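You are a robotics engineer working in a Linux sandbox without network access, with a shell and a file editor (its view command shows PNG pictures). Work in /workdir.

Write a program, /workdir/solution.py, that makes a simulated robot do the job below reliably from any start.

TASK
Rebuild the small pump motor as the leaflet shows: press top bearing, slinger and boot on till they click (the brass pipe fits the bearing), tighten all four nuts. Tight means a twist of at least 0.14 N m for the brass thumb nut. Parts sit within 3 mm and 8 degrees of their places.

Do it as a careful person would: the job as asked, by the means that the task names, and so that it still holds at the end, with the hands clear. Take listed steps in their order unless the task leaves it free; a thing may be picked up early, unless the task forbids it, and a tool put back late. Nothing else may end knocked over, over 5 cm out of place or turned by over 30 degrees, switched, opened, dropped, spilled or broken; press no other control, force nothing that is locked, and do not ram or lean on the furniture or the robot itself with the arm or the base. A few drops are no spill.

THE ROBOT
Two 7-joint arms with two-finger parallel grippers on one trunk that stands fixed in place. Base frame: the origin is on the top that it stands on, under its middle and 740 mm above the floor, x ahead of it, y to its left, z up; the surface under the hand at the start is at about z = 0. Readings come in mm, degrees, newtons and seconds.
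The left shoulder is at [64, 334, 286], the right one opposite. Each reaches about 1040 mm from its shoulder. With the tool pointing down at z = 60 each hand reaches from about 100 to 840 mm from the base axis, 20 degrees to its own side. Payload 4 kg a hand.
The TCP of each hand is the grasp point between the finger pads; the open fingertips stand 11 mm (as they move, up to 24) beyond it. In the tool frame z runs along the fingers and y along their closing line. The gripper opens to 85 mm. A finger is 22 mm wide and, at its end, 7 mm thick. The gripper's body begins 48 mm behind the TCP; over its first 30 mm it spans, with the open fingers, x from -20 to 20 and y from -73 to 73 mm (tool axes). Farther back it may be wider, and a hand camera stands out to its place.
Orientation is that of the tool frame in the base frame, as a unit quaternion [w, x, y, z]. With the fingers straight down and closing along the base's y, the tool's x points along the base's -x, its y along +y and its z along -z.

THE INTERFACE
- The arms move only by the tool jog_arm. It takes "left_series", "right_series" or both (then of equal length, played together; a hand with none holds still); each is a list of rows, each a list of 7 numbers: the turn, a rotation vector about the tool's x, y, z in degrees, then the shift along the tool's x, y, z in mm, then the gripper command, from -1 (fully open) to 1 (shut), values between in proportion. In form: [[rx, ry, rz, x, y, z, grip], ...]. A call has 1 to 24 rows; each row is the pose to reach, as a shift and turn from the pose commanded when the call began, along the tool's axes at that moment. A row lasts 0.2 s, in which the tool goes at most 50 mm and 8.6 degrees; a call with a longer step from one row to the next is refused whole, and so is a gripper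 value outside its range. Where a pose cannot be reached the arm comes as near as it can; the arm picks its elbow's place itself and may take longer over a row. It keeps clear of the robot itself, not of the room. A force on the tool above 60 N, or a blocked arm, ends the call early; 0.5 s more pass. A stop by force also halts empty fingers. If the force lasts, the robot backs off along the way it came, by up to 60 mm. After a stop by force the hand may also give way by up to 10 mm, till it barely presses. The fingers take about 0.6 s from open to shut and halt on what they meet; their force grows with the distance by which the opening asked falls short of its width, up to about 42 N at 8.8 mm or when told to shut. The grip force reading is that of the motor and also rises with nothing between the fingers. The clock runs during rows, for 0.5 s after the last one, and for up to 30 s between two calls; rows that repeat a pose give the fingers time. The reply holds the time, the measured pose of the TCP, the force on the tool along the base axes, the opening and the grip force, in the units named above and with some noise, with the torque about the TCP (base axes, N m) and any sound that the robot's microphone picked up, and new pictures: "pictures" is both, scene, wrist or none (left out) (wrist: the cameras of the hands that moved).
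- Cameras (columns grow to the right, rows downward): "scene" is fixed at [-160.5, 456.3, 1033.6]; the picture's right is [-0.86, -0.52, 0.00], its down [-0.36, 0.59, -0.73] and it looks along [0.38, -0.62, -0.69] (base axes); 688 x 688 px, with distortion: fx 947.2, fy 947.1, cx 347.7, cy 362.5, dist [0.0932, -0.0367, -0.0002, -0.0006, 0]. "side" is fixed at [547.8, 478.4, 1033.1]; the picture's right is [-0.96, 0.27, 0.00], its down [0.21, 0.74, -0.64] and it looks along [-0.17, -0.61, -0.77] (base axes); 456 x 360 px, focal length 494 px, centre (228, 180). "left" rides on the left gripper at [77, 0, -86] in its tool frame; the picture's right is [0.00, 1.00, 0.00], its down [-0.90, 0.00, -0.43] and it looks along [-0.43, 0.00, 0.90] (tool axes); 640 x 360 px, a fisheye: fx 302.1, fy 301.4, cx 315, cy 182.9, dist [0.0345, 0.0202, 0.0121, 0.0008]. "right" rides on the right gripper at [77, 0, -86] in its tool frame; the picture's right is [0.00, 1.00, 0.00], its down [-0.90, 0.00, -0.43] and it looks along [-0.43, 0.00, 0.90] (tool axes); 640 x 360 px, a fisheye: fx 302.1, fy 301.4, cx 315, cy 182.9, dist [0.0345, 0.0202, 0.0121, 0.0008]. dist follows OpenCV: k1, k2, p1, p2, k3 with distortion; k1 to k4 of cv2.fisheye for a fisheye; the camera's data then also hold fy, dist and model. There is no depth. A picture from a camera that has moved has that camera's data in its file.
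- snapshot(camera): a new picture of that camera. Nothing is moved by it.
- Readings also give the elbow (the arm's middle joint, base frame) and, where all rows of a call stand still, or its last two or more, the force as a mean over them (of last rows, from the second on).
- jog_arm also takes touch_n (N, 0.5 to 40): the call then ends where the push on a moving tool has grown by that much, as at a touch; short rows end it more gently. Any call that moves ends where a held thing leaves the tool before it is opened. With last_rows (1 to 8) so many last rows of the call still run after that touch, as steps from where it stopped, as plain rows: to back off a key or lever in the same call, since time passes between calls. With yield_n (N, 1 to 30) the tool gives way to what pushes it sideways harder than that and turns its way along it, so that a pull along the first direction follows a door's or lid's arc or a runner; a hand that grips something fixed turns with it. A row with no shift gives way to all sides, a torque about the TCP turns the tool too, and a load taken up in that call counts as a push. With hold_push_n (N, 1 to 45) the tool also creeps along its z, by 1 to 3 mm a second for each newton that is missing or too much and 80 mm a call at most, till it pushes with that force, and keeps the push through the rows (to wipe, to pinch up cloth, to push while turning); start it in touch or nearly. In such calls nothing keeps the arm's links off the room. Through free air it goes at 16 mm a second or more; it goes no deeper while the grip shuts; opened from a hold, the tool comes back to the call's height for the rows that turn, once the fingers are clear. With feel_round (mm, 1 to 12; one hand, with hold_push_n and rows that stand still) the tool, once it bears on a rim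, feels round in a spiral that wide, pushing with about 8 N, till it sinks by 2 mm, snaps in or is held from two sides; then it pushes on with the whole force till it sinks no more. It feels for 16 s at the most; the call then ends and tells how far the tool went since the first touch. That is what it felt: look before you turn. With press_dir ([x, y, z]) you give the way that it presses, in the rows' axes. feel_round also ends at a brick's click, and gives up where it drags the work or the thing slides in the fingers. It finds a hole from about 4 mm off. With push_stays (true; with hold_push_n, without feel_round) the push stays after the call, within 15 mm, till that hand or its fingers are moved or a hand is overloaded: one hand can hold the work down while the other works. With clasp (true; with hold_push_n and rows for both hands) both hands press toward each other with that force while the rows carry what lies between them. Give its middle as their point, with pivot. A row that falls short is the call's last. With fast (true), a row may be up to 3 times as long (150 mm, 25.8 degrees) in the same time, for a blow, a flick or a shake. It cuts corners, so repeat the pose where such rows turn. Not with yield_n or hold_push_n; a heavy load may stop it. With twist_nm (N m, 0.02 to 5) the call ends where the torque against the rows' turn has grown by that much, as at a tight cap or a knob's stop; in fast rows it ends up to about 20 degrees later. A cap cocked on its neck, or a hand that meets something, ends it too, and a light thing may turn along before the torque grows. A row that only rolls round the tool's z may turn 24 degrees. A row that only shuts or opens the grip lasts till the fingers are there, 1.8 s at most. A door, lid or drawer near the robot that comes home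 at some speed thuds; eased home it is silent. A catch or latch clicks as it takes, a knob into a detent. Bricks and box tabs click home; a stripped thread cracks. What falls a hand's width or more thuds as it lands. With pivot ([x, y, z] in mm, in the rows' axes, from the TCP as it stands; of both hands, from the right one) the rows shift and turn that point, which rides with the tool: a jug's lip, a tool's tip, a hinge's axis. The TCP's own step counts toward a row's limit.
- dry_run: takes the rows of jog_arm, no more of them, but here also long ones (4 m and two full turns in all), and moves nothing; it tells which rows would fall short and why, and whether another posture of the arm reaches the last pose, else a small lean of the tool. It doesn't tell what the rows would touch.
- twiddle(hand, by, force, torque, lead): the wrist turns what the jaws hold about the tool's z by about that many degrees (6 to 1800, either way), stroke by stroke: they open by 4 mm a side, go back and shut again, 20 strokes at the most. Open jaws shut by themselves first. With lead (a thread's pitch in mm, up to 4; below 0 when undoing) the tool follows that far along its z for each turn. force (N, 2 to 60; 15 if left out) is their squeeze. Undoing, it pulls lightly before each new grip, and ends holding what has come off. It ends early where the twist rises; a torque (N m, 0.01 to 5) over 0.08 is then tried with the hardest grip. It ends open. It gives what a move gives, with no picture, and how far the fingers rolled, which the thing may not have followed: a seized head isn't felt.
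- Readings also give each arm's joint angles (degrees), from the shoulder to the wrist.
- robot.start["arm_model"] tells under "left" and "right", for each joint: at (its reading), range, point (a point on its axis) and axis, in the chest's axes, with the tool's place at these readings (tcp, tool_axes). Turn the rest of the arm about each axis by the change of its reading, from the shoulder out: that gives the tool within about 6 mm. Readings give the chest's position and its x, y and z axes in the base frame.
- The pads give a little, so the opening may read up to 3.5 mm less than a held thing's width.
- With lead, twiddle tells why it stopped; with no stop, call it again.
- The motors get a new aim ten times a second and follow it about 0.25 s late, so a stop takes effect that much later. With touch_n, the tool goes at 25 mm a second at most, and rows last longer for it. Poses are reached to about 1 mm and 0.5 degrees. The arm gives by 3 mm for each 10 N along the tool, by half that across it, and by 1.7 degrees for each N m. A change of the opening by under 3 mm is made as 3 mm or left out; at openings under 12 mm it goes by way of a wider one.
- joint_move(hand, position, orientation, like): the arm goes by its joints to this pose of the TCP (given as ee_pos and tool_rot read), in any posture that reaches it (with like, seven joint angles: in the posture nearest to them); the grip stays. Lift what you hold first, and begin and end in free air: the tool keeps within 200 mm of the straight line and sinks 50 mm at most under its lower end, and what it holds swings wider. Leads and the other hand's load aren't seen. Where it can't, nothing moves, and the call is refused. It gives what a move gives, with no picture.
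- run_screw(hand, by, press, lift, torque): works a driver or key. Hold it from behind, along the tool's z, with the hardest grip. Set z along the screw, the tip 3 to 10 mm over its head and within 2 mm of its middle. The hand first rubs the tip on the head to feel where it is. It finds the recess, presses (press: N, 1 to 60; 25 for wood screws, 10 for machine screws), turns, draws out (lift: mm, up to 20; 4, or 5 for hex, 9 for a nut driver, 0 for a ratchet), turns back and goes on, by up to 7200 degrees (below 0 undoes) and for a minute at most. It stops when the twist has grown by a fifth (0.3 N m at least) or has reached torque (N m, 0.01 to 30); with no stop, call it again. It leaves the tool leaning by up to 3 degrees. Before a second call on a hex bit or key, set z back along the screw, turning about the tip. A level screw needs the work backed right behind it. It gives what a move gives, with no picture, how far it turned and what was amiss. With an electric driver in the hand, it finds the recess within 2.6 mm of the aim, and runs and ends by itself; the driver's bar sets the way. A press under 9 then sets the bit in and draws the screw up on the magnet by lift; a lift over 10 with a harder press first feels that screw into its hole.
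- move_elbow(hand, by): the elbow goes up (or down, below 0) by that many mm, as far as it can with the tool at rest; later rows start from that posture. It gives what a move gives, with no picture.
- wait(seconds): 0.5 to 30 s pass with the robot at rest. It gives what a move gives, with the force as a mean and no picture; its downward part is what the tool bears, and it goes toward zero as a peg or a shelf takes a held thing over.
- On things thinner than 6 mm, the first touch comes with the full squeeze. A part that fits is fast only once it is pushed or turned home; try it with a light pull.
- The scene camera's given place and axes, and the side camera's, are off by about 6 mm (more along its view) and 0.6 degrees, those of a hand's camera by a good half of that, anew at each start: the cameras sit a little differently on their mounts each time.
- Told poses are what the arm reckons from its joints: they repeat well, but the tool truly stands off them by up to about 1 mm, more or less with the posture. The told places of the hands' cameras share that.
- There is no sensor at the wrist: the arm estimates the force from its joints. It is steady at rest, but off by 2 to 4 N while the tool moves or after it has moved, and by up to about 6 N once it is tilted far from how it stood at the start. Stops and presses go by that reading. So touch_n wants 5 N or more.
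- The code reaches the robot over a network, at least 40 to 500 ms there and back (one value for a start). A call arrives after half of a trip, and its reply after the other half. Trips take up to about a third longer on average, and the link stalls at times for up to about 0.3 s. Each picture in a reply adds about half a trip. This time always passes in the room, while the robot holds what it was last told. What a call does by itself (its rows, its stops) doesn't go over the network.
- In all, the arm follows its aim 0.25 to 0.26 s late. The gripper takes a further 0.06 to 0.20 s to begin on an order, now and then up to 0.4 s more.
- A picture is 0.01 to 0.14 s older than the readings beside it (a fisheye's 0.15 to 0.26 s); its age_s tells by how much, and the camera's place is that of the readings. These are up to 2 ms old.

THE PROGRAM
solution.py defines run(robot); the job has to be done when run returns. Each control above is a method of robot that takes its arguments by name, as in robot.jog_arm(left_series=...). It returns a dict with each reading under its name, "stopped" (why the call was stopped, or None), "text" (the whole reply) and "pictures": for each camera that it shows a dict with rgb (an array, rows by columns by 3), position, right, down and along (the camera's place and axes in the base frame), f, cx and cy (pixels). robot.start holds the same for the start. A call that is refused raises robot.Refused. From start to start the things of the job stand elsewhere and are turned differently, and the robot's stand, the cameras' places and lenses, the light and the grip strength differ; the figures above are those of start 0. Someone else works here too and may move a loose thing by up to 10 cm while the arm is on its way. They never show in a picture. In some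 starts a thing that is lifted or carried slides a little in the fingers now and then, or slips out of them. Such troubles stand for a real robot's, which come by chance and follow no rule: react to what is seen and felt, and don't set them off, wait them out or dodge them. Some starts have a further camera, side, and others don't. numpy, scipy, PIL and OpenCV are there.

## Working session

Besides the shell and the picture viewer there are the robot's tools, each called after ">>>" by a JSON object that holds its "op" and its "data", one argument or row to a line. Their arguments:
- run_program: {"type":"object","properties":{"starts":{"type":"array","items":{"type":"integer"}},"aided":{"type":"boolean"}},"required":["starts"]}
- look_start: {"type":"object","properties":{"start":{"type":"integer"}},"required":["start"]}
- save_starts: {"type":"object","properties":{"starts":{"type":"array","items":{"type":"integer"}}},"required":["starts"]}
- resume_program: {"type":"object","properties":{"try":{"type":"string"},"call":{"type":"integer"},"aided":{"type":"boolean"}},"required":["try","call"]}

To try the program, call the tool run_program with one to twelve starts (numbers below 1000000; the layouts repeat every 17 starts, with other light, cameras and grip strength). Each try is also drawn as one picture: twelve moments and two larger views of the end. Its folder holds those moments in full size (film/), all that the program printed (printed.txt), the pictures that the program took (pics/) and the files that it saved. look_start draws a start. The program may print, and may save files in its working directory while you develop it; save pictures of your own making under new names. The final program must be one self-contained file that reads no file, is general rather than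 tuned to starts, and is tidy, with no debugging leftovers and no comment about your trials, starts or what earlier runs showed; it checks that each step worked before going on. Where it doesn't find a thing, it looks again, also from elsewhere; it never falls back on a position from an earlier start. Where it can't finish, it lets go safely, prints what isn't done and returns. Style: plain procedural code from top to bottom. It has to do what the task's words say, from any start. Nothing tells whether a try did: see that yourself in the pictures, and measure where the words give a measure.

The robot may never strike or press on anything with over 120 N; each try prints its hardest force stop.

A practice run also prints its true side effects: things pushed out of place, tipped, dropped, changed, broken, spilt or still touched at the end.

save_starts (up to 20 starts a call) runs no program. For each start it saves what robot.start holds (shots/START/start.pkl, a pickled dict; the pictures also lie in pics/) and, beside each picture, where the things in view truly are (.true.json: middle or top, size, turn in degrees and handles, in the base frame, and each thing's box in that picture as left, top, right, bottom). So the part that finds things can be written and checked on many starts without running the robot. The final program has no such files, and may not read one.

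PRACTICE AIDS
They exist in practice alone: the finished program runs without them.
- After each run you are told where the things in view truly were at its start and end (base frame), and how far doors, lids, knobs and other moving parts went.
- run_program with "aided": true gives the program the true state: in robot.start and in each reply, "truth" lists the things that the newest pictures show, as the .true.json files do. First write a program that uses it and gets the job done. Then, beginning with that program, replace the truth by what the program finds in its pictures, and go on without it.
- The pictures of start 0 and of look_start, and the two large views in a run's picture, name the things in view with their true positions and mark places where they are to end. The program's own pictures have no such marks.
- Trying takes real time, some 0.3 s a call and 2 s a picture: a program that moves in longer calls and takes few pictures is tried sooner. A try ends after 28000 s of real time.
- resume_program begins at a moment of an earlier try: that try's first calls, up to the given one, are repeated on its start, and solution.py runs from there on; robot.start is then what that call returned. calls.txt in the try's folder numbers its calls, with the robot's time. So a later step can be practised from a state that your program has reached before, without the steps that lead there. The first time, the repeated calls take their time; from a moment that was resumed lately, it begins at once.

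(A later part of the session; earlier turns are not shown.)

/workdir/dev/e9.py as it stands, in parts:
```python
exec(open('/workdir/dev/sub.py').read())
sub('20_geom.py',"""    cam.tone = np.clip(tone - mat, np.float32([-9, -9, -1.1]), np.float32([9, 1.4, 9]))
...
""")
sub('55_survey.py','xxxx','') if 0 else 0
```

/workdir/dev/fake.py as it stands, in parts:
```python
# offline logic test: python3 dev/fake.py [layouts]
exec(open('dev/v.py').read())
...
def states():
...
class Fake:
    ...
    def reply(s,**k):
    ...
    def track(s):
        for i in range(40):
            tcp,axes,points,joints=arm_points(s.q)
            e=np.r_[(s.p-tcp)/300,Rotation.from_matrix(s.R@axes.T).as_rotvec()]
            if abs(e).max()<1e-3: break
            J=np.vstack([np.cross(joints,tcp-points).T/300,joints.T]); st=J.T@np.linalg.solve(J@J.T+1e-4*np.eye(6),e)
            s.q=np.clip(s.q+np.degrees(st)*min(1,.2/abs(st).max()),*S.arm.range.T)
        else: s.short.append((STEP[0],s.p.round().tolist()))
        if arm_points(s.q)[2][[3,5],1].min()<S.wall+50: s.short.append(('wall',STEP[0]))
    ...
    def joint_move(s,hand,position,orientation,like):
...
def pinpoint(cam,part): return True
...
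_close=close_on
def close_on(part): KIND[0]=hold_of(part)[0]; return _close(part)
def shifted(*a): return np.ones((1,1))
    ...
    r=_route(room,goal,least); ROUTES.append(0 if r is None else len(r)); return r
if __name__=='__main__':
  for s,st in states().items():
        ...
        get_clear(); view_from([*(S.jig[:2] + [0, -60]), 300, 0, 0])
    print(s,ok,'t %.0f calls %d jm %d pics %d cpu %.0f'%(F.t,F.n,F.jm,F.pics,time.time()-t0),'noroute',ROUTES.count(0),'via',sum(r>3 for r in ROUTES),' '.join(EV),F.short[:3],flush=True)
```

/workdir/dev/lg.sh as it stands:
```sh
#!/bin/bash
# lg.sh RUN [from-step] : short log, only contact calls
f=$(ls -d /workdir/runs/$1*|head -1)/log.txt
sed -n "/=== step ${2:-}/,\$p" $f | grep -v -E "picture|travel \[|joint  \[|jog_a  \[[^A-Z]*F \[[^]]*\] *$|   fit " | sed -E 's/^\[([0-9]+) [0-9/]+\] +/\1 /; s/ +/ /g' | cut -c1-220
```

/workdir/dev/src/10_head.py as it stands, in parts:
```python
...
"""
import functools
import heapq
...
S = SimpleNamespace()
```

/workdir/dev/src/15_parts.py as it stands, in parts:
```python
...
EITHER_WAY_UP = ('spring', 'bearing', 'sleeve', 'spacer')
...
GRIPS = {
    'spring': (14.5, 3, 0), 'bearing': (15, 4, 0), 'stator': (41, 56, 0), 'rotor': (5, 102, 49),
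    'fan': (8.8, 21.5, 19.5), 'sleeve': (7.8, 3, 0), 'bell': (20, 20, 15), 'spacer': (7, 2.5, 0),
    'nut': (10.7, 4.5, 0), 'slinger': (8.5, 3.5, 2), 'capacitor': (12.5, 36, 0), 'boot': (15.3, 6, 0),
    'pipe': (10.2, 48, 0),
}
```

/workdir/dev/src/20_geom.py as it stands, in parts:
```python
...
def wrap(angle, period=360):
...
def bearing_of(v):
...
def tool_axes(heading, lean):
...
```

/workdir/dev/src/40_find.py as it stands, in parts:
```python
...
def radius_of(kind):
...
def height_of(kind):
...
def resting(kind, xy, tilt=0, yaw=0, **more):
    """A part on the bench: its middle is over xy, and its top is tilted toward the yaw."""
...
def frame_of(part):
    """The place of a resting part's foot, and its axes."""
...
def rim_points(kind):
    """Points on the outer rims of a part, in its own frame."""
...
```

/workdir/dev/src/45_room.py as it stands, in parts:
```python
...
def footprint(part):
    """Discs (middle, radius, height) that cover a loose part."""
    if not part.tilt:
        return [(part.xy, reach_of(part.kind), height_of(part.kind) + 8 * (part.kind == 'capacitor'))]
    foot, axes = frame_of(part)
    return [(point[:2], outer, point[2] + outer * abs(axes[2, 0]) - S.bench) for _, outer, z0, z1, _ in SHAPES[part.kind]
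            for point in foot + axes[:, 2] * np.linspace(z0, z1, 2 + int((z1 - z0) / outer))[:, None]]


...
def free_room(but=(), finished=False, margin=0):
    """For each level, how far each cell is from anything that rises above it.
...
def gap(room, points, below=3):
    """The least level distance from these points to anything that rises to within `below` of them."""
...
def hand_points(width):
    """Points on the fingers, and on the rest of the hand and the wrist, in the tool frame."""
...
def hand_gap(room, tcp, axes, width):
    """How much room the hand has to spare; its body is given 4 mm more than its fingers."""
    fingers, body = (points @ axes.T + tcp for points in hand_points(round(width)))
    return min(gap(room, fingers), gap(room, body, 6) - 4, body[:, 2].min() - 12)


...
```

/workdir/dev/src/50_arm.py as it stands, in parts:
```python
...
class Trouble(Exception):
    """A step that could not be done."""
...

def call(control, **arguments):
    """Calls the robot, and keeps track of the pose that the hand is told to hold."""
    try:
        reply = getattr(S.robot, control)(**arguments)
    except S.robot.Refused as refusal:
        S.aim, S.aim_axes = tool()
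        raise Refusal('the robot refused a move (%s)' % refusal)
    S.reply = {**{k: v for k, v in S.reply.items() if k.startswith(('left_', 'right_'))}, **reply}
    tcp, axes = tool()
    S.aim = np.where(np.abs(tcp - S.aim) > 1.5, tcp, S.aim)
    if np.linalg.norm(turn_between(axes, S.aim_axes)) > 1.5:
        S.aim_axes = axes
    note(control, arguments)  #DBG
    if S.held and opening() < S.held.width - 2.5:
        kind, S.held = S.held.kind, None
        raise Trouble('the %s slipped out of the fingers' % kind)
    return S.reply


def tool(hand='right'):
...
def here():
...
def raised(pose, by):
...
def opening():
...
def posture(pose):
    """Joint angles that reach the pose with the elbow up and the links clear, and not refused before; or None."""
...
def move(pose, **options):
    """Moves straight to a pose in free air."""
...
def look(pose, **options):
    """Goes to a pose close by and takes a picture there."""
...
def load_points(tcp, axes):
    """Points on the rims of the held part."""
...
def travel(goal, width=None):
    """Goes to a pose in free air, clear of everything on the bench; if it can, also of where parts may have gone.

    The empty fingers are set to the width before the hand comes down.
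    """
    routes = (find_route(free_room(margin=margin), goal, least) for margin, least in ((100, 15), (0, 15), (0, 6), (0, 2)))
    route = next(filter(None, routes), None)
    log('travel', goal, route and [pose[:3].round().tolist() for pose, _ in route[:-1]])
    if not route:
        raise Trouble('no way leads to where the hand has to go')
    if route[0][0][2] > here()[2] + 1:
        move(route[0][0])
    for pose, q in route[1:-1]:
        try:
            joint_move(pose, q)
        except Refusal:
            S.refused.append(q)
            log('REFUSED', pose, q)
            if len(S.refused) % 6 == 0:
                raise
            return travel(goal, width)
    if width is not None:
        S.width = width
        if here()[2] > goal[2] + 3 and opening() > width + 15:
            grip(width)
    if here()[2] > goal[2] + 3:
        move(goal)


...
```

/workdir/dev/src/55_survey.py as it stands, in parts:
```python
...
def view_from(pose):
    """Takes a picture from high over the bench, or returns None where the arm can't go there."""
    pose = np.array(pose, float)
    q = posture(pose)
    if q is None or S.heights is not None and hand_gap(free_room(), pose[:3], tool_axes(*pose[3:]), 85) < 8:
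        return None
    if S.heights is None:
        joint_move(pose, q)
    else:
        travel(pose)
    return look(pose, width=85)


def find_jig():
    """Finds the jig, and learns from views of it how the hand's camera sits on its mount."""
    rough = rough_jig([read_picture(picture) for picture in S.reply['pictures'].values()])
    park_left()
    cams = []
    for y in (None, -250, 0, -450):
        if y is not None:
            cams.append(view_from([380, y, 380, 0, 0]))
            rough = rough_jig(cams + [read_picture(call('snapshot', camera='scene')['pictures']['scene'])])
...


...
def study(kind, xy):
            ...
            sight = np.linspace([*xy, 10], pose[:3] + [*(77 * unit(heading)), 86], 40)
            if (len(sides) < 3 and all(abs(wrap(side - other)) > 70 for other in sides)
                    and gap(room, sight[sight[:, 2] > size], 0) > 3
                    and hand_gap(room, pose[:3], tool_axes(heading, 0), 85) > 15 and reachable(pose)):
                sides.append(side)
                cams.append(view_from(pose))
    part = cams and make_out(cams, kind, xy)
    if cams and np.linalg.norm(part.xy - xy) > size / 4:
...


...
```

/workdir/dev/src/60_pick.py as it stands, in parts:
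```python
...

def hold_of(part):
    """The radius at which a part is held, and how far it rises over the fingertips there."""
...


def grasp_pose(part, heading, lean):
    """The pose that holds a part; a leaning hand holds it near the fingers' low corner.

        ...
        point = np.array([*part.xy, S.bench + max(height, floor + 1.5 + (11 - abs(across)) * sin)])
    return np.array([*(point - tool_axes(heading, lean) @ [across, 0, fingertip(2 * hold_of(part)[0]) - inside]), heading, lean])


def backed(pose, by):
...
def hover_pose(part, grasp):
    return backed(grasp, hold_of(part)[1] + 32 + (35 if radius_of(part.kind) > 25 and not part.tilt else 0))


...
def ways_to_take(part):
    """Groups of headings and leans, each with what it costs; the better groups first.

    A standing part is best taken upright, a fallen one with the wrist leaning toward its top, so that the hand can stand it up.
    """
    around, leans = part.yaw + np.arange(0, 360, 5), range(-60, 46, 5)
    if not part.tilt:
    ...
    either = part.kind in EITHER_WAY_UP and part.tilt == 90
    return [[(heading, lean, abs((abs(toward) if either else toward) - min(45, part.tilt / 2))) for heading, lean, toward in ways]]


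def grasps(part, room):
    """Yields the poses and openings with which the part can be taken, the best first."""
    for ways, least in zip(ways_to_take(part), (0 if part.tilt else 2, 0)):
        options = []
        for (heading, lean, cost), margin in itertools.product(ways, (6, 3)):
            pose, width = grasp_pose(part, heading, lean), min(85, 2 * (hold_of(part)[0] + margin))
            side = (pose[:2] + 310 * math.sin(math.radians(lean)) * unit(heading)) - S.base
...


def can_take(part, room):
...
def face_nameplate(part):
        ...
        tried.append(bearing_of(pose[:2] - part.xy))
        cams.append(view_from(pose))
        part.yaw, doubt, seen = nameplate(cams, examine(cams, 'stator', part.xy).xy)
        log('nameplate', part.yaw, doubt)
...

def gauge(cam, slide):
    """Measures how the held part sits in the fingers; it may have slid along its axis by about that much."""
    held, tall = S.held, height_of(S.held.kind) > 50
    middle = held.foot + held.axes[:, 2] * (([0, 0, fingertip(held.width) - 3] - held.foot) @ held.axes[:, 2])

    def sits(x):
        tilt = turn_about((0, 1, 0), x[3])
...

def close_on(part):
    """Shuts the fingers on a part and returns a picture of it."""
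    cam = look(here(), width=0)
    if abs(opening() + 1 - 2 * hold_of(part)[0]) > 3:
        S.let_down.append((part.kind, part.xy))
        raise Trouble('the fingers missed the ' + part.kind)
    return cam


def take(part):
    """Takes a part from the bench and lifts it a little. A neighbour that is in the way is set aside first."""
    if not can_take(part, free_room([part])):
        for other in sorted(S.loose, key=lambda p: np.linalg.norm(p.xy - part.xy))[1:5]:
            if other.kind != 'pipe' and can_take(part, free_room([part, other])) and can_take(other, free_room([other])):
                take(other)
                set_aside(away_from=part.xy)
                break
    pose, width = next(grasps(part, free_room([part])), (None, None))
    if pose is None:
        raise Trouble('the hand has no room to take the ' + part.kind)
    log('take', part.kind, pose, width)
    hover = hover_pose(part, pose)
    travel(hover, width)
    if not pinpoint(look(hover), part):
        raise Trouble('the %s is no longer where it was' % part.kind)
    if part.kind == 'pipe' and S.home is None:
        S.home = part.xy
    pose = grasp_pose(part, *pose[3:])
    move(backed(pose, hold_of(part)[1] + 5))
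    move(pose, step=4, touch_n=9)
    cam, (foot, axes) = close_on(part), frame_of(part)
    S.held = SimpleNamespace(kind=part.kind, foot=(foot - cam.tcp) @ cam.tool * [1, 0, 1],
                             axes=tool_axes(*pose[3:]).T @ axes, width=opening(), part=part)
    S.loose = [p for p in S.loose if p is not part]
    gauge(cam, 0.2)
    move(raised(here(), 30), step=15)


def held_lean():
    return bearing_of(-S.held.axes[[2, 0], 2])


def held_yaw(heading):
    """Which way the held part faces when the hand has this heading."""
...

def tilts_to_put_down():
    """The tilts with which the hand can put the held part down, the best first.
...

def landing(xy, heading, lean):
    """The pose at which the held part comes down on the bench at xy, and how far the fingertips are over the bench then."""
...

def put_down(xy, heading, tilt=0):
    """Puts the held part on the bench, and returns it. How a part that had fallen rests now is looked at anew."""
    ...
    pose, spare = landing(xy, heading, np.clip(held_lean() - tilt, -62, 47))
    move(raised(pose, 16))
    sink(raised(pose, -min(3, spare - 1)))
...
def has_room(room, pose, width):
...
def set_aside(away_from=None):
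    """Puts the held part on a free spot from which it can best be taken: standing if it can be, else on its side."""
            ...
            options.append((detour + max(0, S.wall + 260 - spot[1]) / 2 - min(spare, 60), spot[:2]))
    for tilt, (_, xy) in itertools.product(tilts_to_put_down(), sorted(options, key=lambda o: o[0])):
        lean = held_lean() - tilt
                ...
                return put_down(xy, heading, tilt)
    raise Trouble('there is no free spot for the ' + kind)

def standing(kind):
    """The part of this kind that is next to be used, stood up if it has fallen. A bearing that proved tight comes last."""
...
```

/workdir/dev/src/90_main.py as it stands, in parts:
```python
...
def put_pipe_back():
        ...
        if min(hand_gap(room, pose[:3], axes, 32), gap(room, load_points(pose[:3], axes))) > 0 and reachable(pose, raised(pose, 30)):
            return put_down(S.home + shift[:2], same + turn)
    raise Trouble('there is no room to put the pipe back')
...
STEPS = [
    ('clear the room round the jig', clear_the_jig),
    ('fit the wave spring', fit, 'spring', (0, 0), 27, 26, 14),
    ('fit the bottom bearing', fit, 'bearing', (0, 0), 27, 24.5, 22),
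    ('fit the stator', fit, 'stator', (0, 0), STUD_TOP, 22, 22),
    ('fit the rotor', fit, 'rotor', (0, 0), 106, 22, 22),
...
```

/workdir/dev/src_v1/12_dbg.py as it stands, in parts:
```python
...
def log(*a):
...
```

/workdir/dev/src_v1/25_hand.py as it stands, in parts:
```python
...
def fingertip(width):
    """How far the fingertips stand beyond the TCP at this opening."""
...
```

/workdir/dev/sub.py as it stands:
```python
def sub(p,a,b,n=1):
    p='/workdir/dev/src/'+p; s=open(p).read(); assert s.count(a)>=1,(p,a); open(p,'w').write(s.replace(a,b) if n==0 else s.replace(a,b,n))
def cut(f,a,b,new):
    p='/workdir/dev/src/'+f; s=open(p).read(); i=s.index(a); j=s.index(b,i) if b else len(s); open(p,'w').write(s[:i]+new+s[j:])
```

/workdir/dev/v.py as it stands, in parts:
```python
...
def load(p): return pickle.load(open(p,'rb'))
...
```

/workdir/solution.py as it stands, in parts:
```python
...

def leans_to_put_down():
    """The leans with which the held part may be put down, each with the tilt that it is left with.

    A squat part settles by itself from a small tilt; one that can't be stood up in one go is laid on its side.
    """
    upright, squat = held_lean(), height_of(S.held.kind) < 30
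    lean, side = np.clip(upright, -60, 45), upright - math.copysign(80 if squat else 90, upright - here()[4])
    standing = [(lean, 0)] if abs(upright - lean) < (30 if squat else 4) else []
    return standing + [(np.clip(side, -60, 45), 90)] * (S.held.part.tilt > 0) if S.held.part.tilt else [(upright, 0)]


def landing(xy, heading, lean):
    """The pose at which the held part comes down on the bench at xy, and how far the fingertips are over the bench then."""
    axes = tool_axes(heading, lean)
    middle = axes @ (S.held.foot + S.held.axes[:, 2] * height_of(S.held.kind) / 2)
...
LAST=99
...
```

```bash
cd /workdir; dev/lg.sh 024_start0 3 | head -120 | cut -c1-150
```

```text
114 === step 3 after call 114 fit the stator
116 nameplate 271.5 3.0 [ 0.7 -2.1] 0.3
116 take stator [ 203.3 -449.4 68.5 361.5 15. ] 85
118 pinpoint stator [1.4 0. ] 0.25 (0.6, 0.41, 1)
120 jog_a {'touch_n': 9} [ 204.6 -449.7 68.3 1.5 15. ] w 84.8 F [0.4 1.6 1.5] 
121 gauge stator 0.47 [-0.07, -0.59, 0.13, 0.03] 0.49
121 held truly off by [-0.4 0.7 -0. ] tilt 0 told tilt 0.2
122 jog_a [ 205.6 -451.1 99.5 1.5 15. ] w 0.0 F [-1. 1. 0.4] stopped in row 3 : the held thing left the tool
122 TROUBLE the stator slipped out of the fingers
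137 found 18 of 18 [('fan', [148.0, -567.0], 0.42), ('bell', [453.0, -637.0], 0.36), ('stator', [203.0, -447.0], 0.32), ('bearing', [426.0, -405.0], 0
139 nameplate 271.5 3.0 [ 0.7 -2.1] 0.3
139 take stator [ 202.6 -446.7 68.5 361.5 15. ] 85
141 pinpoint stator [ 1.4 -0.7] 0.26 (0.6, 0.42, 1)
143 jog_a {'touch_n': 9} [ 203.6 -447.2 69. 1.5 15. ] w 85.2 F [-0.6 1.7 1.7] 
144 TRUTH small stator [204.0, -447.0, 40.0] yaw 2.0 tilt 0 [0.0, 80.0]
144 gauge stator 0.49 [0.44, -0.64, -0.04, -0.05] 0.52
144 held truly off by [-1. 0.3 0.2] tilt 0 told tilt 0.2
145 set aside stator [140.6 -61.4 69.2 114.1 15. ]
146 jog_a [ 203.7 -447.3 209.9 1.5 15. ] w 0.0 F [1.6 1.7 0.6] stopped in row 3 : the held thing left the tool
146 TRUTH small stator [203.0, -422.0, 40.0] yaw 3.0 tilt 0 [0.0, 80.0]
146 TROUBLE the stator slipped out of the fingers
161 found 18 of 18 [('fan', [149.0, -567.0], 0.4), ('bell', [453.0, -637.0], 0.35), ('stator', [203.0, -421.0], 0.33), ('bearing', [426.0, -405.0], 0.
163 nameplate 272.0 4.0 [ 0.7 -2.1] 0.3
163 take stator [ 202. -420.5 68.5 352. 15. ] 85
165 pinpoint stator [ 0.7 -0.7] 0.26 (0.58, 0.44, 1)
167 jog_a {'touch_n': 9} [ 202.6 -421.7 69. -8. 15. ] w 85.2 F [-0.2 0.3 1.9] 
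168 gauge stator 0.46 [1.33, -0.65, 0.17, -0.16] 0.49
168 held truly off by [-1.1 0.8 -0.2] tilt 0 told tilt 0.1
169 jog_a [ 202.2 -421.2 98.8 -8. 15. ] w 68.0 F [-0.1 1. -0.1] stopped in row 3 : the held thing left the tool
169 TROUBLE the stator slipped out of the fingers
184 found 18 of 18 [('fan', [148.0, -567.0], 0.42), ('bell', [453.0, -637.0], 0.36), ('stator', [201.0, -420.0], 0.34), ('bearing', [426.0, -405.0], 0
186 nameplate 270.5 3.0 [ 0.7 -2.1] 0.29
186 take stator [ 200.7 -419.8 68.5 345.5 15. ] 85
188 pinpoint stator [ 0.7 -0.7] 0.25 (0.58, 0.44, 1)
190 jog_a {'touch_n': 9} [ 201.3 -419.9 68.1 -14.5 15. ] w 84.8 F [0.3 0.5 1.8] 
191 gauge stator 0.49 [0.49, -0.61, 0.16, -0.0] 0.51
191 held truly off by [-0.1 0.7 -0.2] tilt 0 told tilt 0.3
192 set aside stator [140.5 -61.8 68.8 91.5 15. ]
193 jog_a [ 200.6 -419.7 208.6 -14.5 15. ] w 32.0 F [-0.7 1.6 0.2] stopped in row 3 : the held thing left the tool
193 TRUTH small stator [202.0, -404.0, 40.0] yaw 0.0 tilt 0 [0.0, 80.0]
193 TROUBLE the stator slipped out of the fingers
208 found 18 of 18 [('fan', [148.0, -567.0], 0.42), ('bell', [453.0, -637.0], 0.35), ('stator', [202.0, -403.0], 0.34), ('bearing', [426.0, -405.0], 0
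210 nameplate 269.5 3.0 [ 0.7 -2.1] 0.27
210 take stator [ 201.2 -402.5 68.9 359.5 20. ] 85
212 pinpoint stator [ 0.7 -0.7] 0.28 (0.57, 0.49, 1)
214 jog_a {'touch_n': 9} [ 201.7 -403.9 69.2 -0.5 20. ] w 85.2 F [0.6 1.6 1.9] 
215 gauge stator 0.5 [0.8, -0.4, 0.14, -0.03] 0.61
215 held truly off by [-1. 0.5 -0.1] tilt 0 told tilt 0.1
216 set aside stator [140.4 -61.9 69.8 100.3 20. ]
220 gauge stator 0.41 [1.93, -0.22, 4.22, -0.21] 0.48
220 held truly off by [-1.2 0. -0.2] tilt 1 told tilt 0.2
222 jog_a {'touch_n': 7} [140.7 -62.3 78.4 100.3 20. ] w 82.8 F [-1. 1.4 -4.8] 
223 jog_a {'touch_n': 5} [140.3 -62.5 74.6 100.3 20. ] w 82.8 F [-0.2 1.1 -5.4] stopped in row 7 : TOUCH
224 TRUTH small stator [140.0, -62.0, 40.0] yaw 105.0 tilt 0 [0.0, 80.0]
225 take stator [139.8 -61.6 67.9 295.3 0. ] 85
228 pinpoint stator [ 0.7 -0.7] 0.38 (0.55, 0.69, 1)
230 jog_a {'touch_n': 9} [140.2 -61.1 67.5 -64.7 -0. ] w 85.2 F [-0.6 -0.6 2.7] 
231 gauge stator 0.44 [0.07, -0.58, -0.06, -0.24] 0.49
231 held truly off by [0.3 0.7 0.1] tilt 0 told tilt 0.2
235 gauge stator 0.37 [1.33, 0.08, 0.26, -0.04] 0.41
235 held truly off by [-1.4 0.7 -0.6] tilt 0 told tilt 0.2
237 jog_a {'touch_n': 7} [ 380.7 -233.4 94.8 104.8 -0.2] w 82.8 F [ 1.3 -0.7 -4.3] 
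238 jog_a {'touch_n': 5} [ 380.7 -233.4 90.2 104.8 -0.2] w 82.8 F [ 0.6 1. -3.9] stopped in row 7 : TOUCH
238 foot [-0.4, -0.3, 22.1] seat 22
239 TRUTH small stator [381.0, -232.0, 62.0] yaw -86.0 tilt 0 [22.0, 102.0]
241 inspect stator 0.49 0.49 2
241 === step 4 after call 241 fit the rotor
241 take rotor [ 245.7 -119.8 126.5 0. 0. ] 22
243 pinpoint rotor [ 0. -0.7] 0.49 (0.53, 0.93, 1)
245 jog_a {'touch_n': 9} [ 245.8 -120.7 126.7 0. -0. ] w 22.0 F [0.8 0.8 2.8] 
246 gauge rotor 0.57 [0.05, -0.53, 0.07, -0.01] 0.82
246 held truly off by [ 0.3 0.8 -0.1] tilt 0 told tilt 0.1
251 gauge rotor 0.55 [0.02, -0.21, 0.54, -0.01] 0.66
251 held truly off by [ 0.9 1. -0.4] tilt 0 told tilt 0.1
253 jog_a {'touch_n': 7} [ 380. -232. 153.7 0. -0. ] w 9.6 F [-0.8 0.4 0.8] 
254 jog_a {'touch_n': 5} [ 380.1 -231.9 148.7 0. -0. ] w 9.6 F [-0.3 0.7 0.4] stopped in row 7 : TOUCH
254 foot [0.1, 0.3, 21.5] seat 22
255 TRUTH small rotor [380.0, -232.0, 91.0] yaw -22.0 tilt 0 [22.0, 160.0]
257 inspect rotor 0.71 0.71 0
257 tip [0.42, -0.04, 0.03] 0.54 0.71
257 === step 5 after call 257 fit the fan
257 take fan [ 147.7 -566.5 45.9 0. 0. ] 29.6
259 pinpoint fan [1.4 0. ] 0.37 (0.6, 0.62, 1)
261 jog_a {'touch_n': 9} [ 148.8 -566.6 46. 0. -0. ] w 30.0 F [0. 0.7 2.5] 
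262 gauge fan 0.49 [0.21, -0.7, -0.08, -0.0] 0.8
262 held truly off by [-0.1 0.2 0.1] tilt 0 told tilt 0.2
266 gauge fan 0.48 [0.67, -0.0, -0.86, 0.0] 0.67
266 held truly off by [-0.8 0.7 1. ] tilt 0 told tilt 0.2
268 jog_a {'touch_n': 7} [ 379.8 -231.9 126.1 0. -0. ] w 18.0 F [-0.7 0.2 1. ] 
269 jog_a {'touch_n': 5} [ 380. -232.1 121.5 0. -0. ] w 18.0 F [1.1 0.9 1.7] stopped in row 7 : TOUCH
269 foot [0.7, -0.0, 76.3] seat 76
270 TRUTH cooling fan [380.0, -232.0, 90.0] yaw 35.0 tilt 0 [76.0, 104.0]
272 inspect fan 0.44 0.44 2
272 tip [0.49, 0.07, 0.02] 0.59 0.6
272 === step 6 after call 272 fit the sleeve
272 take sleeve [ 187.2 -274.8 28.3 55. 25. ] 27.6
277 pinpoint sleeve [-0.7 0.7] 0.46 (0.67, 0.68, 1)
279 jog_a {'touch_n': 9} [ 186.6 -273.8 28.5 55. 25. ] w 27.6 F [0.7 2.1 3.1] 
280 gauge sleeve 0.63 [-1.29, -0.63, 0.01, -0.0] 0.49
280 held truly off by [-0.2 0.6 0.7] tilt 1 told tilt 0.1
281 set aside sleeve [ 246.5 -115.6 28.2 79.6 25. ]
284 gauge sleeve 0.62 [-0.59, -0.02, 1.06, 0.0] 0.48
284 held truly off by [ 0.3 0.6 -0.9] tilt 0 told tilt 0.2
286 jog_a {'touch_n': 7} [ 247.2 -114.7 33. 79.6 25. ] w 15.2 F [-0.9 0.4 2.4] 
287 jog_a {'touch_n': 5} [ 246.9 -114.3 28.5 79.6 25. ] w 15.2 F [-0.5 0.8 3.4] stopped in row 7 : TOUCH
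288 TRUTH brass shaft sleeve [246.0, -120.0, 6.0] yaw -110.0 tilt 0 [0.0, 12.0]
289 take sleeve [ 245.1 -120.9 27.4 364.6 0. ] 27.6
292 pinpoint sleeve [1.4 1.4] 0.49 (0.77, 0.64, 1)
294 jog_a {'touch_n': 9} [ 246.3 -119.5 27. 4.6 -0. ] w 28.4 F [-1.2 0.4 1.9] 
295 gauge sleeve 0.8 [-0.2, -0.6, 0.01, -0.0] 0.77
295 held truly off by [0.4 0.1 0. ] tilt 0 told tilt 0.1
298 TRUTH brass shaft sleeve [309.0, -151.0, 6.0] yaw -114.0 tilt 0 [0.0, 12.0]
298 TROUBLE the sleeve slipped out of the fingers
313 found 15 of 15 [('bell', [453.0, -637.0], 0.35), ('bearing', [426.0, -405.0], 0.61), ('spacer', [310.0, -333.0], 0.58), ('pipe', [492.0, -426.0], 
313 take sleeve [ 309.1 -149.8 27.4 90. 0. ] 27.6
315 pinpoint sleeve [-0.7 0. ] 0.54 (0.7, 0.77, 1)
317 jog_a {'touch_n': 9} [ 308.6 -149.7 27.4 90. -0. ] w 27.6 F [1.2 0. 2.2] 
318 gauge sleeve 0.45 [0.02, -0.59, 0.0, -0.0] 0.57
318 held truly off by [-1.1 0.1 0. ] tilt 0 told tilt 0.1
322 gauge sleeve 0.73 [-1.84, -0.07, -0.21, -0.0] 0.62
```

```bash
cd /workdir; cp -r dev/src dev/src_v2; cat > /tmp/e1.py <<'EOF'
exec(open('/workdir/dev/sub.py').read())
sub('10_head.py','import functools','import contextlib\nimport functools')
sub('45_room.py',"""    return min(gap(room, fingers), gap(room, body, 6) - 4, body[:, 2].min() - 12)""",
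"""    return min(gap(room, fingers), gap(room, body, 6) - 4) if body[:, 2].min() > S.bench + 11 else -1""")
sub('50_arm.py','''def call(control''','''class NoWay(Trouble):
    """A pose to which no clear route leads."""


def call(control''')
sub('50_arm.py',"raise Trouble('no way leads","raise NoWay('no way leads")
sub('50_arm.py',"opening() < S.held.width - 2.5:","opening() < S.held.least:")
cut('55_survey.py',"    if S.heights is None:\n        joint_move","\n\ndef find_jig",'''    with contextlib.suppress(NoWay):
        if S.heights is None:
            joint_move(pose, q)
        else:
            travel(pose)
        return look(pose, width=85)
''')
sub('55_survey.py',"""                sides.append(side)
                cams.append(view_from(pose))
""","""                cams += filter(None, [view_from(pose)])
                sides.append(side)
""")
sub('55_survey.py',"if (len(sides) < 3 and all","if (len(cams) < 3 and all")
sub('60_pick.py',"cams.append(view_from(pose))\n","cams += filter(None, [view_from(pose)])\n        if not cams:\n            continue\n")
cut('60_pick.py','def hold_of','def grasp_pose','''def rise_of(part):
    """How far a part rises over the fingertips that hold it."""
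    return 2 * radius_of(part.kind) if part.tilt else height_of(part.kind) - GRIPS[part.kind][1]


def is_askew(part, heading):
    return part.tilt % 180 and abs(wrap(part.yaw - heading, 180)) > 8


def span_of(part, heading):
    """How wide a part is between fingers with this heading."""
    if not part.tilt:
        return 2 * GRIPS[part.kind][0]
    slant = abs(math.sin(math.radians(part.tilt)) * math.sin(math.radians(part.yaw - heading)))
    across, length, cos = 2 * radius_of(part.kind), height_of(part.kind), math.sqrt(1 - slant ** 2)
    return across * cos + length * slant if length < 35 else (across + 22 * slant) / (cos + 1e-6)


''')
sub('60_pick.py',"    return np.array([*(point - tool_axes(heading, lean) @ [across, 0, fingertip(2 * hold_of(part)[0]) - inside]), heading, lean])",
"    tips = fingertip(min(85, span_of(part, heading)))\n    return np.array([*(point - tool_axes(heading, lean) @ [across, 0, tips - inside]), heading, lean])")
sub('60_pick.py',"hold_of(part)[1] + 32","rise_of(part) + 32")
sub('60_pick.py',"hold_of(part)[1] + 5","rise_of(part) + 5")
sub('60_pick.py',"""    return [[(heading, lean, abs((abs(toward) if either else toward) - min(45, part.tilt / 2))) for heading, lean, toward in ways]]
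""","""    return [[(heading, lean, abs((abs(toward) if either else toward) - min(45, part.tilt / 2))) for heading, lean, toward in ways],
            [(heading, lean, abs(wrap(heading - part.yaw, 90)) / 2 + abs(lean) / 4)
             for heading in around for lean in leans if span_of(part, heading) < 76]]
""")
sub('60_pick.py',"""so that the hand can stand it up.
""","""so that the hand can stand it up.
    Where there is no room for that, it is taken askew, to be laid elsewhere.
""")
sub('60_pick.py',"zip(ways_to_take(part), (0 if part.tilt else 2, 0))","zip(ways_to_take(part), (0 if part.tilt == 180 else 2, 0))")
sub('60_pick.py',"min(85, 2 * (hold_of(part)[0] + margin))","min(85, span_of(part, heading) + 2 * margin)")
cut('60_pick.py','def close_on','def held_lean','''def close_on(part):
    """Shuts the fingers on a part. Returns a picture of it, and the least opening at which they still hold it."""
    cam, span = look(here(), width=0), span_of(part, here()[3])
    least = min(height_of(part.kind), 1.4 * radius_of(part.kind)) if is_askew(part, here()[3]) else span
    if not least - 4 < opening() < span + 2:
        S.let_down.append((part.kind, part.xy))
        raise Trouble('the fingers missed the ' + part.kind)
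    return cam, min(least, opening() + 1) - 3.5


def hover_over(part):
    """Brings the open hand over a part. Returns the pose that is to hold it."""
    for pose, width in itertools.islice(grasps(part, free_room([part])), 0, 40, 5):
        with contextlib.suppress(NoWay):
            log('take', part.kind, pose, width)
            travel(hover_pose(part, pose), width)
            return pose
    raise Trouble('the hand has no room to take the ' + part.kind)


def take(part):
    """Takes a part from the bench and lifts it a little. A neighbour that is in the way is set aside first."""
    if not can_take(part, free_room([part])):
        for other in sorted(S.loose, key=lambda p: np.linalg.norm(p.xy - part.xy))[1:5]:
            if other.kind != 'pipe' and can_take(part, free_room([part, other])) and can_take(other, free_room([other])):
                take(other)
                set_aside(away_from=part.xy)
                break
    pose = hover_over(part)
    if not pinpoint(look(hover_pose(part, pose)), part):
        raise Trouble('the %s is no longer where it was' % part.kind)
    if part.kind == 'pipe' and S.home is None:
        S.home = part.xy
    pose = grasp_pose(part, *pose[3:])
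    if part.kind in EITHER_WAY_UP and part.tilt and frame_of(part)[1][:, 2] @ tool_axes(*pose[3:])[:, 2] > 0:
        part.tilt, part.yaw = 180 - part.tilt, part.yaw + 180
    move(backed(pose, rise_of(part) + 5))
    move(pose, step=4, touch_n=9)
    (cam, least), (foot, axes) = close_on(part), frame_of(part)
    foot, axes = (foot - cam.tcp) @ cam.tool, tool_axes(*pose[3:]).T @ axes
    if not is_askew(part, pose[3]):
        foot[1] = 0
    S.held = SimpleNamespace(kind=part.kind, foot=foot, axes=axes, width=opening(), least=least, part=part)
    S.loose = [p for p in S.loose if p is not part]
    gauge(cam, 0.2)
    move(raised(here(), 30), step=15)


''')
sub('60_pick.py','''    held, tall = S.held, height_of(S.held.kind) > 50
''','''    held, tall = S.held, height_of(S.held.kind) > 50
    if held_askew():
        return
''')
sub('60_pick.py','''def held_yaw(heading)''','''def held_askew():
    return abs(S.held.axes[1, 2]) > 0.1


def held_yaw(heading)''')
cut('60_pick.py','def tilts_to_put_down','def landing','''def leans_to_put_down():
    """The leans with which the hand can put the held part down, the best first.

    A squat part settles by itself from a small tilt; one that can't be stood up in one go is laid on its side.
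    """
    upright, squat, now = held_lean(), height_of(S.held.kind) < 30, here()[4]
    if not S.held.part.tilt or held_askew():
        return [now if held_askew() else upright]
    upright = now + wrap(upright - now) if S.held.part.tilt < 150 else now - math.copysign(abs(wrap(upright - now)), now)
    best, side = (np.clip(upright - tilt, -60, 45) for tilt in (0, math.copysign(80 if squat else 90, upright - now)))
    return [best, side] if abs(upright - best) < (30 if squat else 4) else [side]


''')
cut('60_pick.py','def put_down','    move(raised(pose, 16))','''def put_down(xy, heading, lean):
    """Puts the held part on the bench, and returns it. How a part that had fallen rests now is looked at anew."""
    held, offset = S.held, lean - held_lean()
    travel(raised(landing(xy, heading, lean)[0], 30))
    gauge(look(here()), 1.5)
    pose, spare = landing(xy, heading, np.clip(held_lean() + offset, -62, 47))
''')
cut('60_pick.py',"    for tilt, (_, xy) in itertools.product(tilts","    raise Trouble('there is no free spot",'''    for lean, (_, xy) in itertools.product(leans_to_put_down(), sorted(options, key=lambda o: o[0])):
        turned = now[3] + bearing_of(xy - S.base) - bearing_of(now[:2] - S.base)
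        for heading in turned + np.array(sorted(range(-150, 181, 30), key=abs)):
            top = tool_axes(heading, lean) @ S.held.axes[:, 2]
            if top[2] < 0.8:
                lying = resting(kind, xy, 90, bearing_of(top))
                again = [grasp_pose(lying, lying.yaw + turn, way) for turn, way in ((180, -45), (0, 45))]
            else:
                again = [grasp_pose(resting(kind, xy), wrap(held_yaw(heading) + 90, 180) * (kind == 'stator'), 0)]
            pose = landing(xy, heading, lean)[0]
            if (gap(room, load_points(pose[:3], tool_axes(heading, lean))) > 10 and has_room(room, pose, width)
                    and any(has_room(room, p, width) for p in again)):
                log('set aside', kind, pose)
                with contextlib.suppress(NoWay):
                    return put_down(xy, heading, lean)
''')
sub('90_main.py',"return put_down(S.home + shift[:2], same + turn)","return put_down(S.home + shift[:2], same + turn, held_lean())")
EOF
python3 /tmp/e1.py; grep -n "hold_of" dev/src/*.py dev/fake*.py
sed -i 's/def close_on(part): KIND\[0\]=hold_of(part)\[0\]; return _close(part)/def close_on(part): KIND[0]=span_of(part,here()[3])\/2; return _close(part)/' dev/fake.py
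cat > dev/fake2.py <<'EOF'
# righting feasibility on the fake robot
exec(open('dev/fake.py').read().split("if __name__")[0])
_let=let_go; LAST=[None]
def let_go():
    tcp,axes=tool(); a=axes@S.held.axes[:,2]; tilt=math.degrees(math.acos(np.clip(a[2],-1,1)))
    LAST[0]=(0 if tilt<35 else 90 if tilt<135 else 180,bearing_of(a)); EV.append('[%d%s]'%(tilt,' askew'*bool(held_askew()))); _let()
def study(kind,xy): return resting(kind,xy,*LAST[0])
CASES=[('spacer',90),('sleeve',90),('nut',90),('nut',180),('boot',90),('boot',180),('capacitor',90),('rotor',90),('pipe',90),('fan',180),('stator',90),('slinger',180)]
for s,st in states().items():
    if sys.argv[1:] and str(s) not in sys.argv[1:]: continue
    rng=np.random.default_rng(s); good=[]
    for kind,tilt in CASES:
        vars(S).clear(); vars(S).update(copy.deepcopy(st)); EV.clear(); STEP[0]=''
        done=[x[2] for x in STEPS if x[1] is fit]; done=done[:done.index(kind if kind!='pipe' else 'bell')]; S.fitted=done
        for k in done:
            for p in S.loose:
                if p.kind==k: S.loose=[q for q in S.loose if q is not p]; break
        p=[q for q in S.loose if q.kind==kind][0]; room=free_room([p]); home=p.xy.copy()
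        for i in range(200):
            p.tilt=tilt; p.yaw=rng.random()*360; p.xy=home+(S.jig[:2]-home)*rng.random()+rng.normal(size=2)*25; f,a=frame_of(p)
            if gap(room,rim_points(kind)@a.T+f,0)>0 and np.abs(p.xy-S.jig[:2]).max()>65: break
        rel=(p.xy-S.jig[:2]).round(); yaw=round(p.yaw)
        if os.environ.get('K') and os.environ['K']!=kind+str(tilt): continue
        pose=np.array([*(S.jig[:2]+[-130,30]),300,0,0]); S.robot=F=Fake(posture(pose)); S.reply=F.reply(); S.aim,S.aim_axes=tool(); t0=time.time(); ok='OK'
        try: standing(kind)
        except Trouble as e: ok='FAIL %s'%e
        n=sum(e[0]=='[' for e in EV)
        if ok=='OK' and not F.short and n<4 and time.time()-t0<60: good.append(n)
        else: print(s,kind,tilt,rel,yaw,ok,'cpu %.0f'%(time.time()-t0),' '.join(e for e in EV if e[0]=='['),F.short[:1] or '',flush=True)
    print(s,'good',good,flush=True)
EOF
export OMP_NUM_THREADS=1; (timeout 500 python3 dev/fake2.py 0 1 2 > /tmp/a.txt 2>&1 &  timeout 500 python3 dev/fake2.py 3 4 13 > /tmp/b.txt 2>&1; wait); cat /tmp/a.txt /tmp/b.txt | cut -c1-200
```

```text
dev/fake.py:73:def close_on(part): KIND[0]=hold_of(part)[0]; return _close(part)
0 boot 90 [-210.   47.] 131 OK cpu 2 [80] [0] [('', [191.0, -69.0, 27.0])]
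0 capacitor 90 [  -8. -109.] 21 OK cpu 2 [90 askew] [0] [('', [357.0, -356.0, 79.0])]
0 slinger 180 [-120.   20.] 70 OK cpu 2 [84] [0] [('', [210.0, -94.0, 56.0])]
0 good [2, 1, 2, 2, 2, 2, 2, 3, 2]
1 nut 180 [105. -62.] 270 OK cpu 5 [85] [0] [('', [480.0, -305.0, 25.0])]
1 capacitor 90 [-109.   16.] 301 OK cpu 1 [90] [0] [('', [260.0, -122.0, 27.0])]
1 fan 180 [ -36. -213.] 235 FAIL the fan could not be stood up cpu 9 [90] [80] [80] [79] [79] [79] [80] 
1 good [2, 2, 2, 2, 2, 2, 2, 1, 2]
2 nut 180 [ 130. -160.] 36 OK cpu 6 [95] [0] [('', [468.0, -401.0, 68.0])]
2 fan 180 [-35. -91.] 352 FAIL there is no free spot for the fan cpu 3  
2 good [1, 1, 2, 1, 2, 2, 2, 1, 2, 2]
3 fan 180 [-155.  -81.] 38 FAIL the fan could not be stood up cpu 7 [85] [79] [80] [79] [79] [79] [79] 
3 good [2, 2, 2, 2, 1, 2, 2, 1, 2, 1, 2]
4 nut 90 [-76. -35.] 179 FAIL the hand has no room to take the nut cpu 2  
4 fan 180 [-102. -438.] 237 FAIL the fan could not be stood up cpu 7 [85] [79] [79] [79] [80] [79] [79] 
4 good [1, 2, 2, 2, 2, 2, 2, 1, 3, 2]
13 nut 90 [  8. 115.] 266 FAIL the nut could not be stood up cpu 43 [0] [80] [80] [80] [80] [80] [80] [80] 
13 pipe 90 [  75. -140.] 301 OK cpu 1 [90] [0] [('', [352.0, -118.0, 105.0])]
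13 fan 180 [ -48. -137.] 192 FAIL the fan could not be stood up cpu 36 [85] [80] [80] [79] [80] [80] [80] 
13 slinger 180 [-11. -74.] 229 FAIL the slinger could not be stood up cpu 83 [79] [80] [80] [80] [80] [80] [80] 
13 good [1, 1, 2, 2, 2, 1, 2, 2]
```

```bash
cd /workdir; export OMP_NUM_THREADS=1; V=1 K=fan180 python3 dev/fake2.py 3 | grep -v travel | head -8 | cut -c1-200;  V=1 K=nut90 python3 dev/fake2.py 13 | grep -v travel| head -12 | cut -c1-200; V=1 K=boot90 python3 dev/fake2.py 0 | cut -c1-200;  V=1 K=capacitor90 python3 dev/fake2.py 1 | cut -c1-200; python3 - <<'EOF'
exec(open('dev/v.py').read())
st=load('runs/022_start102/state_0.pkl'); print(st['arm'].range, st['base'])
EOF
```

```text
take fan [219.52  -5.9   25.45 312.58 -50.  ] 72.0
set aside fan [237.77 -40.14  37.6  -50.82  45.  ]
take fan [228.1  -28.27  37.39 309.18 -45.  ] 72.0
set aside fan [228.98 -29.33  38.33 -51.31 -35.  ]
take fan [228.12 -28.26  37.39 308.69 -45.  ] 72.0
set aside fan [229.   -29.32  38.33 -51.8  -35.  ]
take fan [228.14 -28.24  37.39 308.2  -45.  ] 72.0
set aside fan [229.01 -29.31  38.33 -52.29 -35.  ]
take nut [367.59 181.14  29.34   5.    35.  ] 33.4
set aside nut [209.09 201.93  29.34 -99.55  35.  ]
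take nut [337.73 181.69  26.81 446.12   0.  ] 33.4
set aside nut [151.01 103.3   27.26 -17.14  10.  ]
take nut [139.38 106.89  26.39 342.86 -45.  ] 33.4
take nut [138.1  107.28  25.48 342.86 -50.  ] 27.4
take nut [146.17 104.8   27.24 342.86 -10.  ] 27.4
set aside nut [148.99 103.94  27.99 -17.68   0.  ]
take nut [139.41 106.99  26.39 342.32 -45.  ] 33.4
take nut [138.13 107.4   25.48 342.32 -50.  ] 27.4
take nut [146.18 104.83  27.24 342.32 -10.  ] 27.4
set aside nut [148.99 103.95  27.99 -18.22   0.  ]
take boot [ 177.93 -191.34   27.94  131.44  -40.  ] 43.0
travel [ 204.73 -221.7    76.2   131.44  -40.  ] [[252.0, -201.0, 300.0], [205.0, -222.0, 85.0]]
set aside boot [181.03 -49.65  27.64 296.67 -50.  ]
travel [181.03 -49.65  57.64 296.67 -50.  ] [[178.0, -191.0, 58.0], [181.0, -50.0, 88.0]]
take boot [190.62 -68.74  27.21 -63.33  45.  ] 43.0
travel [ 210.61 -108.55   71.75  -63.33   45.  ] [[159.0, -7.0, 85.0], [211.0, -109.0, 125.0]]
set aside boot [196.68 -64.78  25.93 -65.85 -45.  ]
travel [196.68 -64.78  55.93 -65.85 -45.  ] [[191.0, -69.0, 127.0], [197.0, -65.0, 56.0]]
0 boot 90 [-210.   47.] 131 OK cpu 2 [80] [0] [('', [191.0, -69.0, 27.0])]
0 good []
take capacitor [ 271.85 -217.16   27.88  300.8   -25.  ] 37.1999748000252
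travel [ 259.47 -196.4    79.72  300.8   -25.  ] [[250.0, -203.0, 300.0], [259.0, -196.0, 80.0]]
set aside capacitor [ 260.   -121.99   27.89  108.74  -25.  ]
travel [ 260.   -121.99   57.89  108.74  -25.  ] [[272.0, -217.0, 128.0], [260.0, -122.0, 58.0]]
take capacitor [ 255.28 -108.08   26.23  288.74  -45.  ] 37.19997480002521
travel [242.29 -69.78  66.68 288.74 -45.  ] [[268.0, -145.0, 125.0], [242.0, -70.0, 85.0]]
set aside capacitor [256.03 -94.77  43.17 108.05  45.  ]
travel [256.03 -94.77  73.17 108.05  45.  ] [[255.0, -108.0, 56.0], [256.0, -95.0, 86.0]]
1 capacitor 90 [-109.   16.] 301 OK cpu 1 [90] [0] [('', [260.0, -122.0, 27.0])]
1 good []
[[-175.  175.]
 [-126.  126.]
 [-175.  175.]
 [   2.  145.]
 [-175.  175.]
 [-117.  117.]
 [-175.  175.]] [  60. -330.]
```

```bash
cd /workdir; export OMP_NUM_THREADS=1; sed -i 's/else: s.short.append((STEP\[0\],s.p.round().tolist()))/else: s.short.append((STEP[0],s.p.round().tolist(),s.q.round().tolist(),round(abs(e[:3]).max()*300,1),round(abs(e[3:]).max()*57,1)))/' dev/fake.py; for a in "boot90 0" "capacitor90 0" "slinger180 0" "nut180 1" "capacitor90 1" "nut180 2" "pipe90 13"; do set -- $a; K=$1 python3 dev/fake2.py $2 | head -1| cut -c1-200; done; cat >> /tmp/d.py <<'EOF'
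EOF
python3 - <<'EOF'
exec(open('dev/fake.py').read().split("if __name__")[0])
st=states()[3]; vars(S).update(st)
p=resting('fan',[228,-28],90,129.18); pose=grasp_pose(p,309.18,-45); foot,axes=frame_of(p); R=tool_axes(*pose[3:])
S.held=SimpleNamespace(kind='fan',foot=(foot-pose[:3])@R,axes=R.T@axes,width=59,part=p)
print(held_lean(), S.held.foot)
for lean in (45,35,25,20):
    pose,sp=landing(np.array([228,-28]),0,lean); f,b=(q@tool_axes(0,lean).T+pose[:3] for q in hand_points(72)); print(pose,sp,f[:,2].min(),b[:,2].min())
EOF
```

```text
0 boot 90 [-210.   47.] 131 OK cpu 2 [80] [0] [('', [191.0, -69.0, 27.0], [7.0, 53.0, -12.0, 145.0, -99.0, 35.0, 26.0], np.float64(1.0), np.float64(0.1))]
0 capacitor 90 [  -8. -109.] 21 OK cpu 3 [90 askew] [0] [('', [357.0, -356.0, 79.0], [-41.0, 25.0, -15.0, 145.0, -86.0, 17.0, 155.0], np.float64(1.7), np.float64(0.2))]
0 slinger 180 [-120.   20.] 70 OK cpu 3 [84] [0] [('', [210.0, -94.0, 56.0], [3.0, 45.0, -7.0, 145.0, -86.0, 38.0, 15.0], np.float64(8.0), np.float64(0.8))]
1 nut 180 [105. -62.] 270 OK cpu 5 [85] [0] [('', [480.0, -305.0, 25.0], [-40.0, 54.0, -12.0, 124.0, -84.0, 40.0, 175.0], np.float64(0.0), np.float64(0.3))]
1 capacitor 90 [-109.   16.] 301 OK cpu 1 [90] [0] [('', [260.0, -122.0, 27.0], [-1.0, 41.0, -28.0, 142.0, -90.0, 7.0, 175.0], np.float64(0.0), np.float64(3.1))]
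2 nut 180 [ 130. -160.] 36 OK cpu 7 [95] [0] [('', [468.0, -401.0, 68.0], [-19.0, 38.0, 12.0, 145.0, -137.0, 47.0, 175.0], np.float64(7.6), np.float64(0.8))]
13 pipe 90 [  75. -140.] 301 OK cpu 1 [90] [0] [('', [352.0, -118.0, 105.0], [81.0, 33.0, 12.0, 145.0, 105.0, 38.0, 0.0], np.float64(4.2), np.float64(0.4))]
45.0 [ 6.72  0.   17.55]
[235.66 -28.    22.75   0.    45.  ] 1.5 4.012676274077023 10.025962832112633
[235.   -28.    23.42   0.    35.  ] 1.5 4.412599987183416 32.989380961752126
[234.12 -28.    23.42   0.    25.  ] 1.5 4.723685411886471 54.995669773624925
[233.61 -28.    24.23   0.    20.  ] 2.554803154331882 5.897649218839923 62.49377521787007Traceback (most recent call last):
  File "/workdir/dev/fake2.py", line 30, in <module>
    print(s,'good',good,flush=True)
    ~~~~~^^^^^^^^^^^^^^^^^^^^^^^^^^
BrokenPipeError: [Errno 32] Broken pipe
Exception ignored on flushing sys.stdout:
BrokenPipeError: [Errno 32] Broken pipe
Traceback (most recent call last):
  File "/workdir/dev/fake2.py", line 30, in <module>
    print(s,'good',good,flush=True)
    ~~~~~^^^^^^^^^^^^^^^^^^^^^^^^^^
BrokenPipeError: [Errno 32] Broken pipe
Exception ignored on flushing sys.stdout:
BrokenPipeError: [Errno 32] Broken pipe
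Traceback (most recent call last):
  File "/workdir/dev/fake2.py", line 30, in <module>
    print(s,'good',good,flush=True)
    ~~~~~^^^^^^^^^^^^^^^^^^^^^^^^^^
BrokenPipeError: [Errno 32] Broken pipe
Exception ignored on flushing sys.stdout:
BrokenPipeError: [Errno 32] Broken pipe
Traceback (most recent call last):
  File "/workdir/dev/fake2.py", line 30, in <module>
    print(s,'good',good,flush=True)
    ~~~~~^^^^^^^^^^^^^^^^^^^^^^^^^^
BrokenPipeError: [Errno 32] Broken pipe
Exception ignored on flushing sys.stdout:
BrokenPipeError: [Errno 32] Broken pipe
Traceback (most recent call last):
  File "/workdir/dev/fake2.py", line 30, in <module>
    print(s,'good',good,flush=True)
    ~~~~~^^^^^^^^^^^^^^^^^^^^^^^^^^
BrokenPipeError: [Errno 32] Broken pipe
Exception ignored on flushing sys.stdout:
BrokenPipeError: [Errno 32] Broken pipe
Traceback (most recent call last):
  File "/workdir/dev/fake2.py", line 30, in <module>
    print(s,'good',good,flush=True)
    ~~~~~^^^^^^^^^^^^^^^^^^^^^^^^^^
BrokenPipeError: [Errno 32] Broken pipe
Exception ignored on flushing sys.stdout:
BrokenPipeError: [Errno 32] Broken pipe
```

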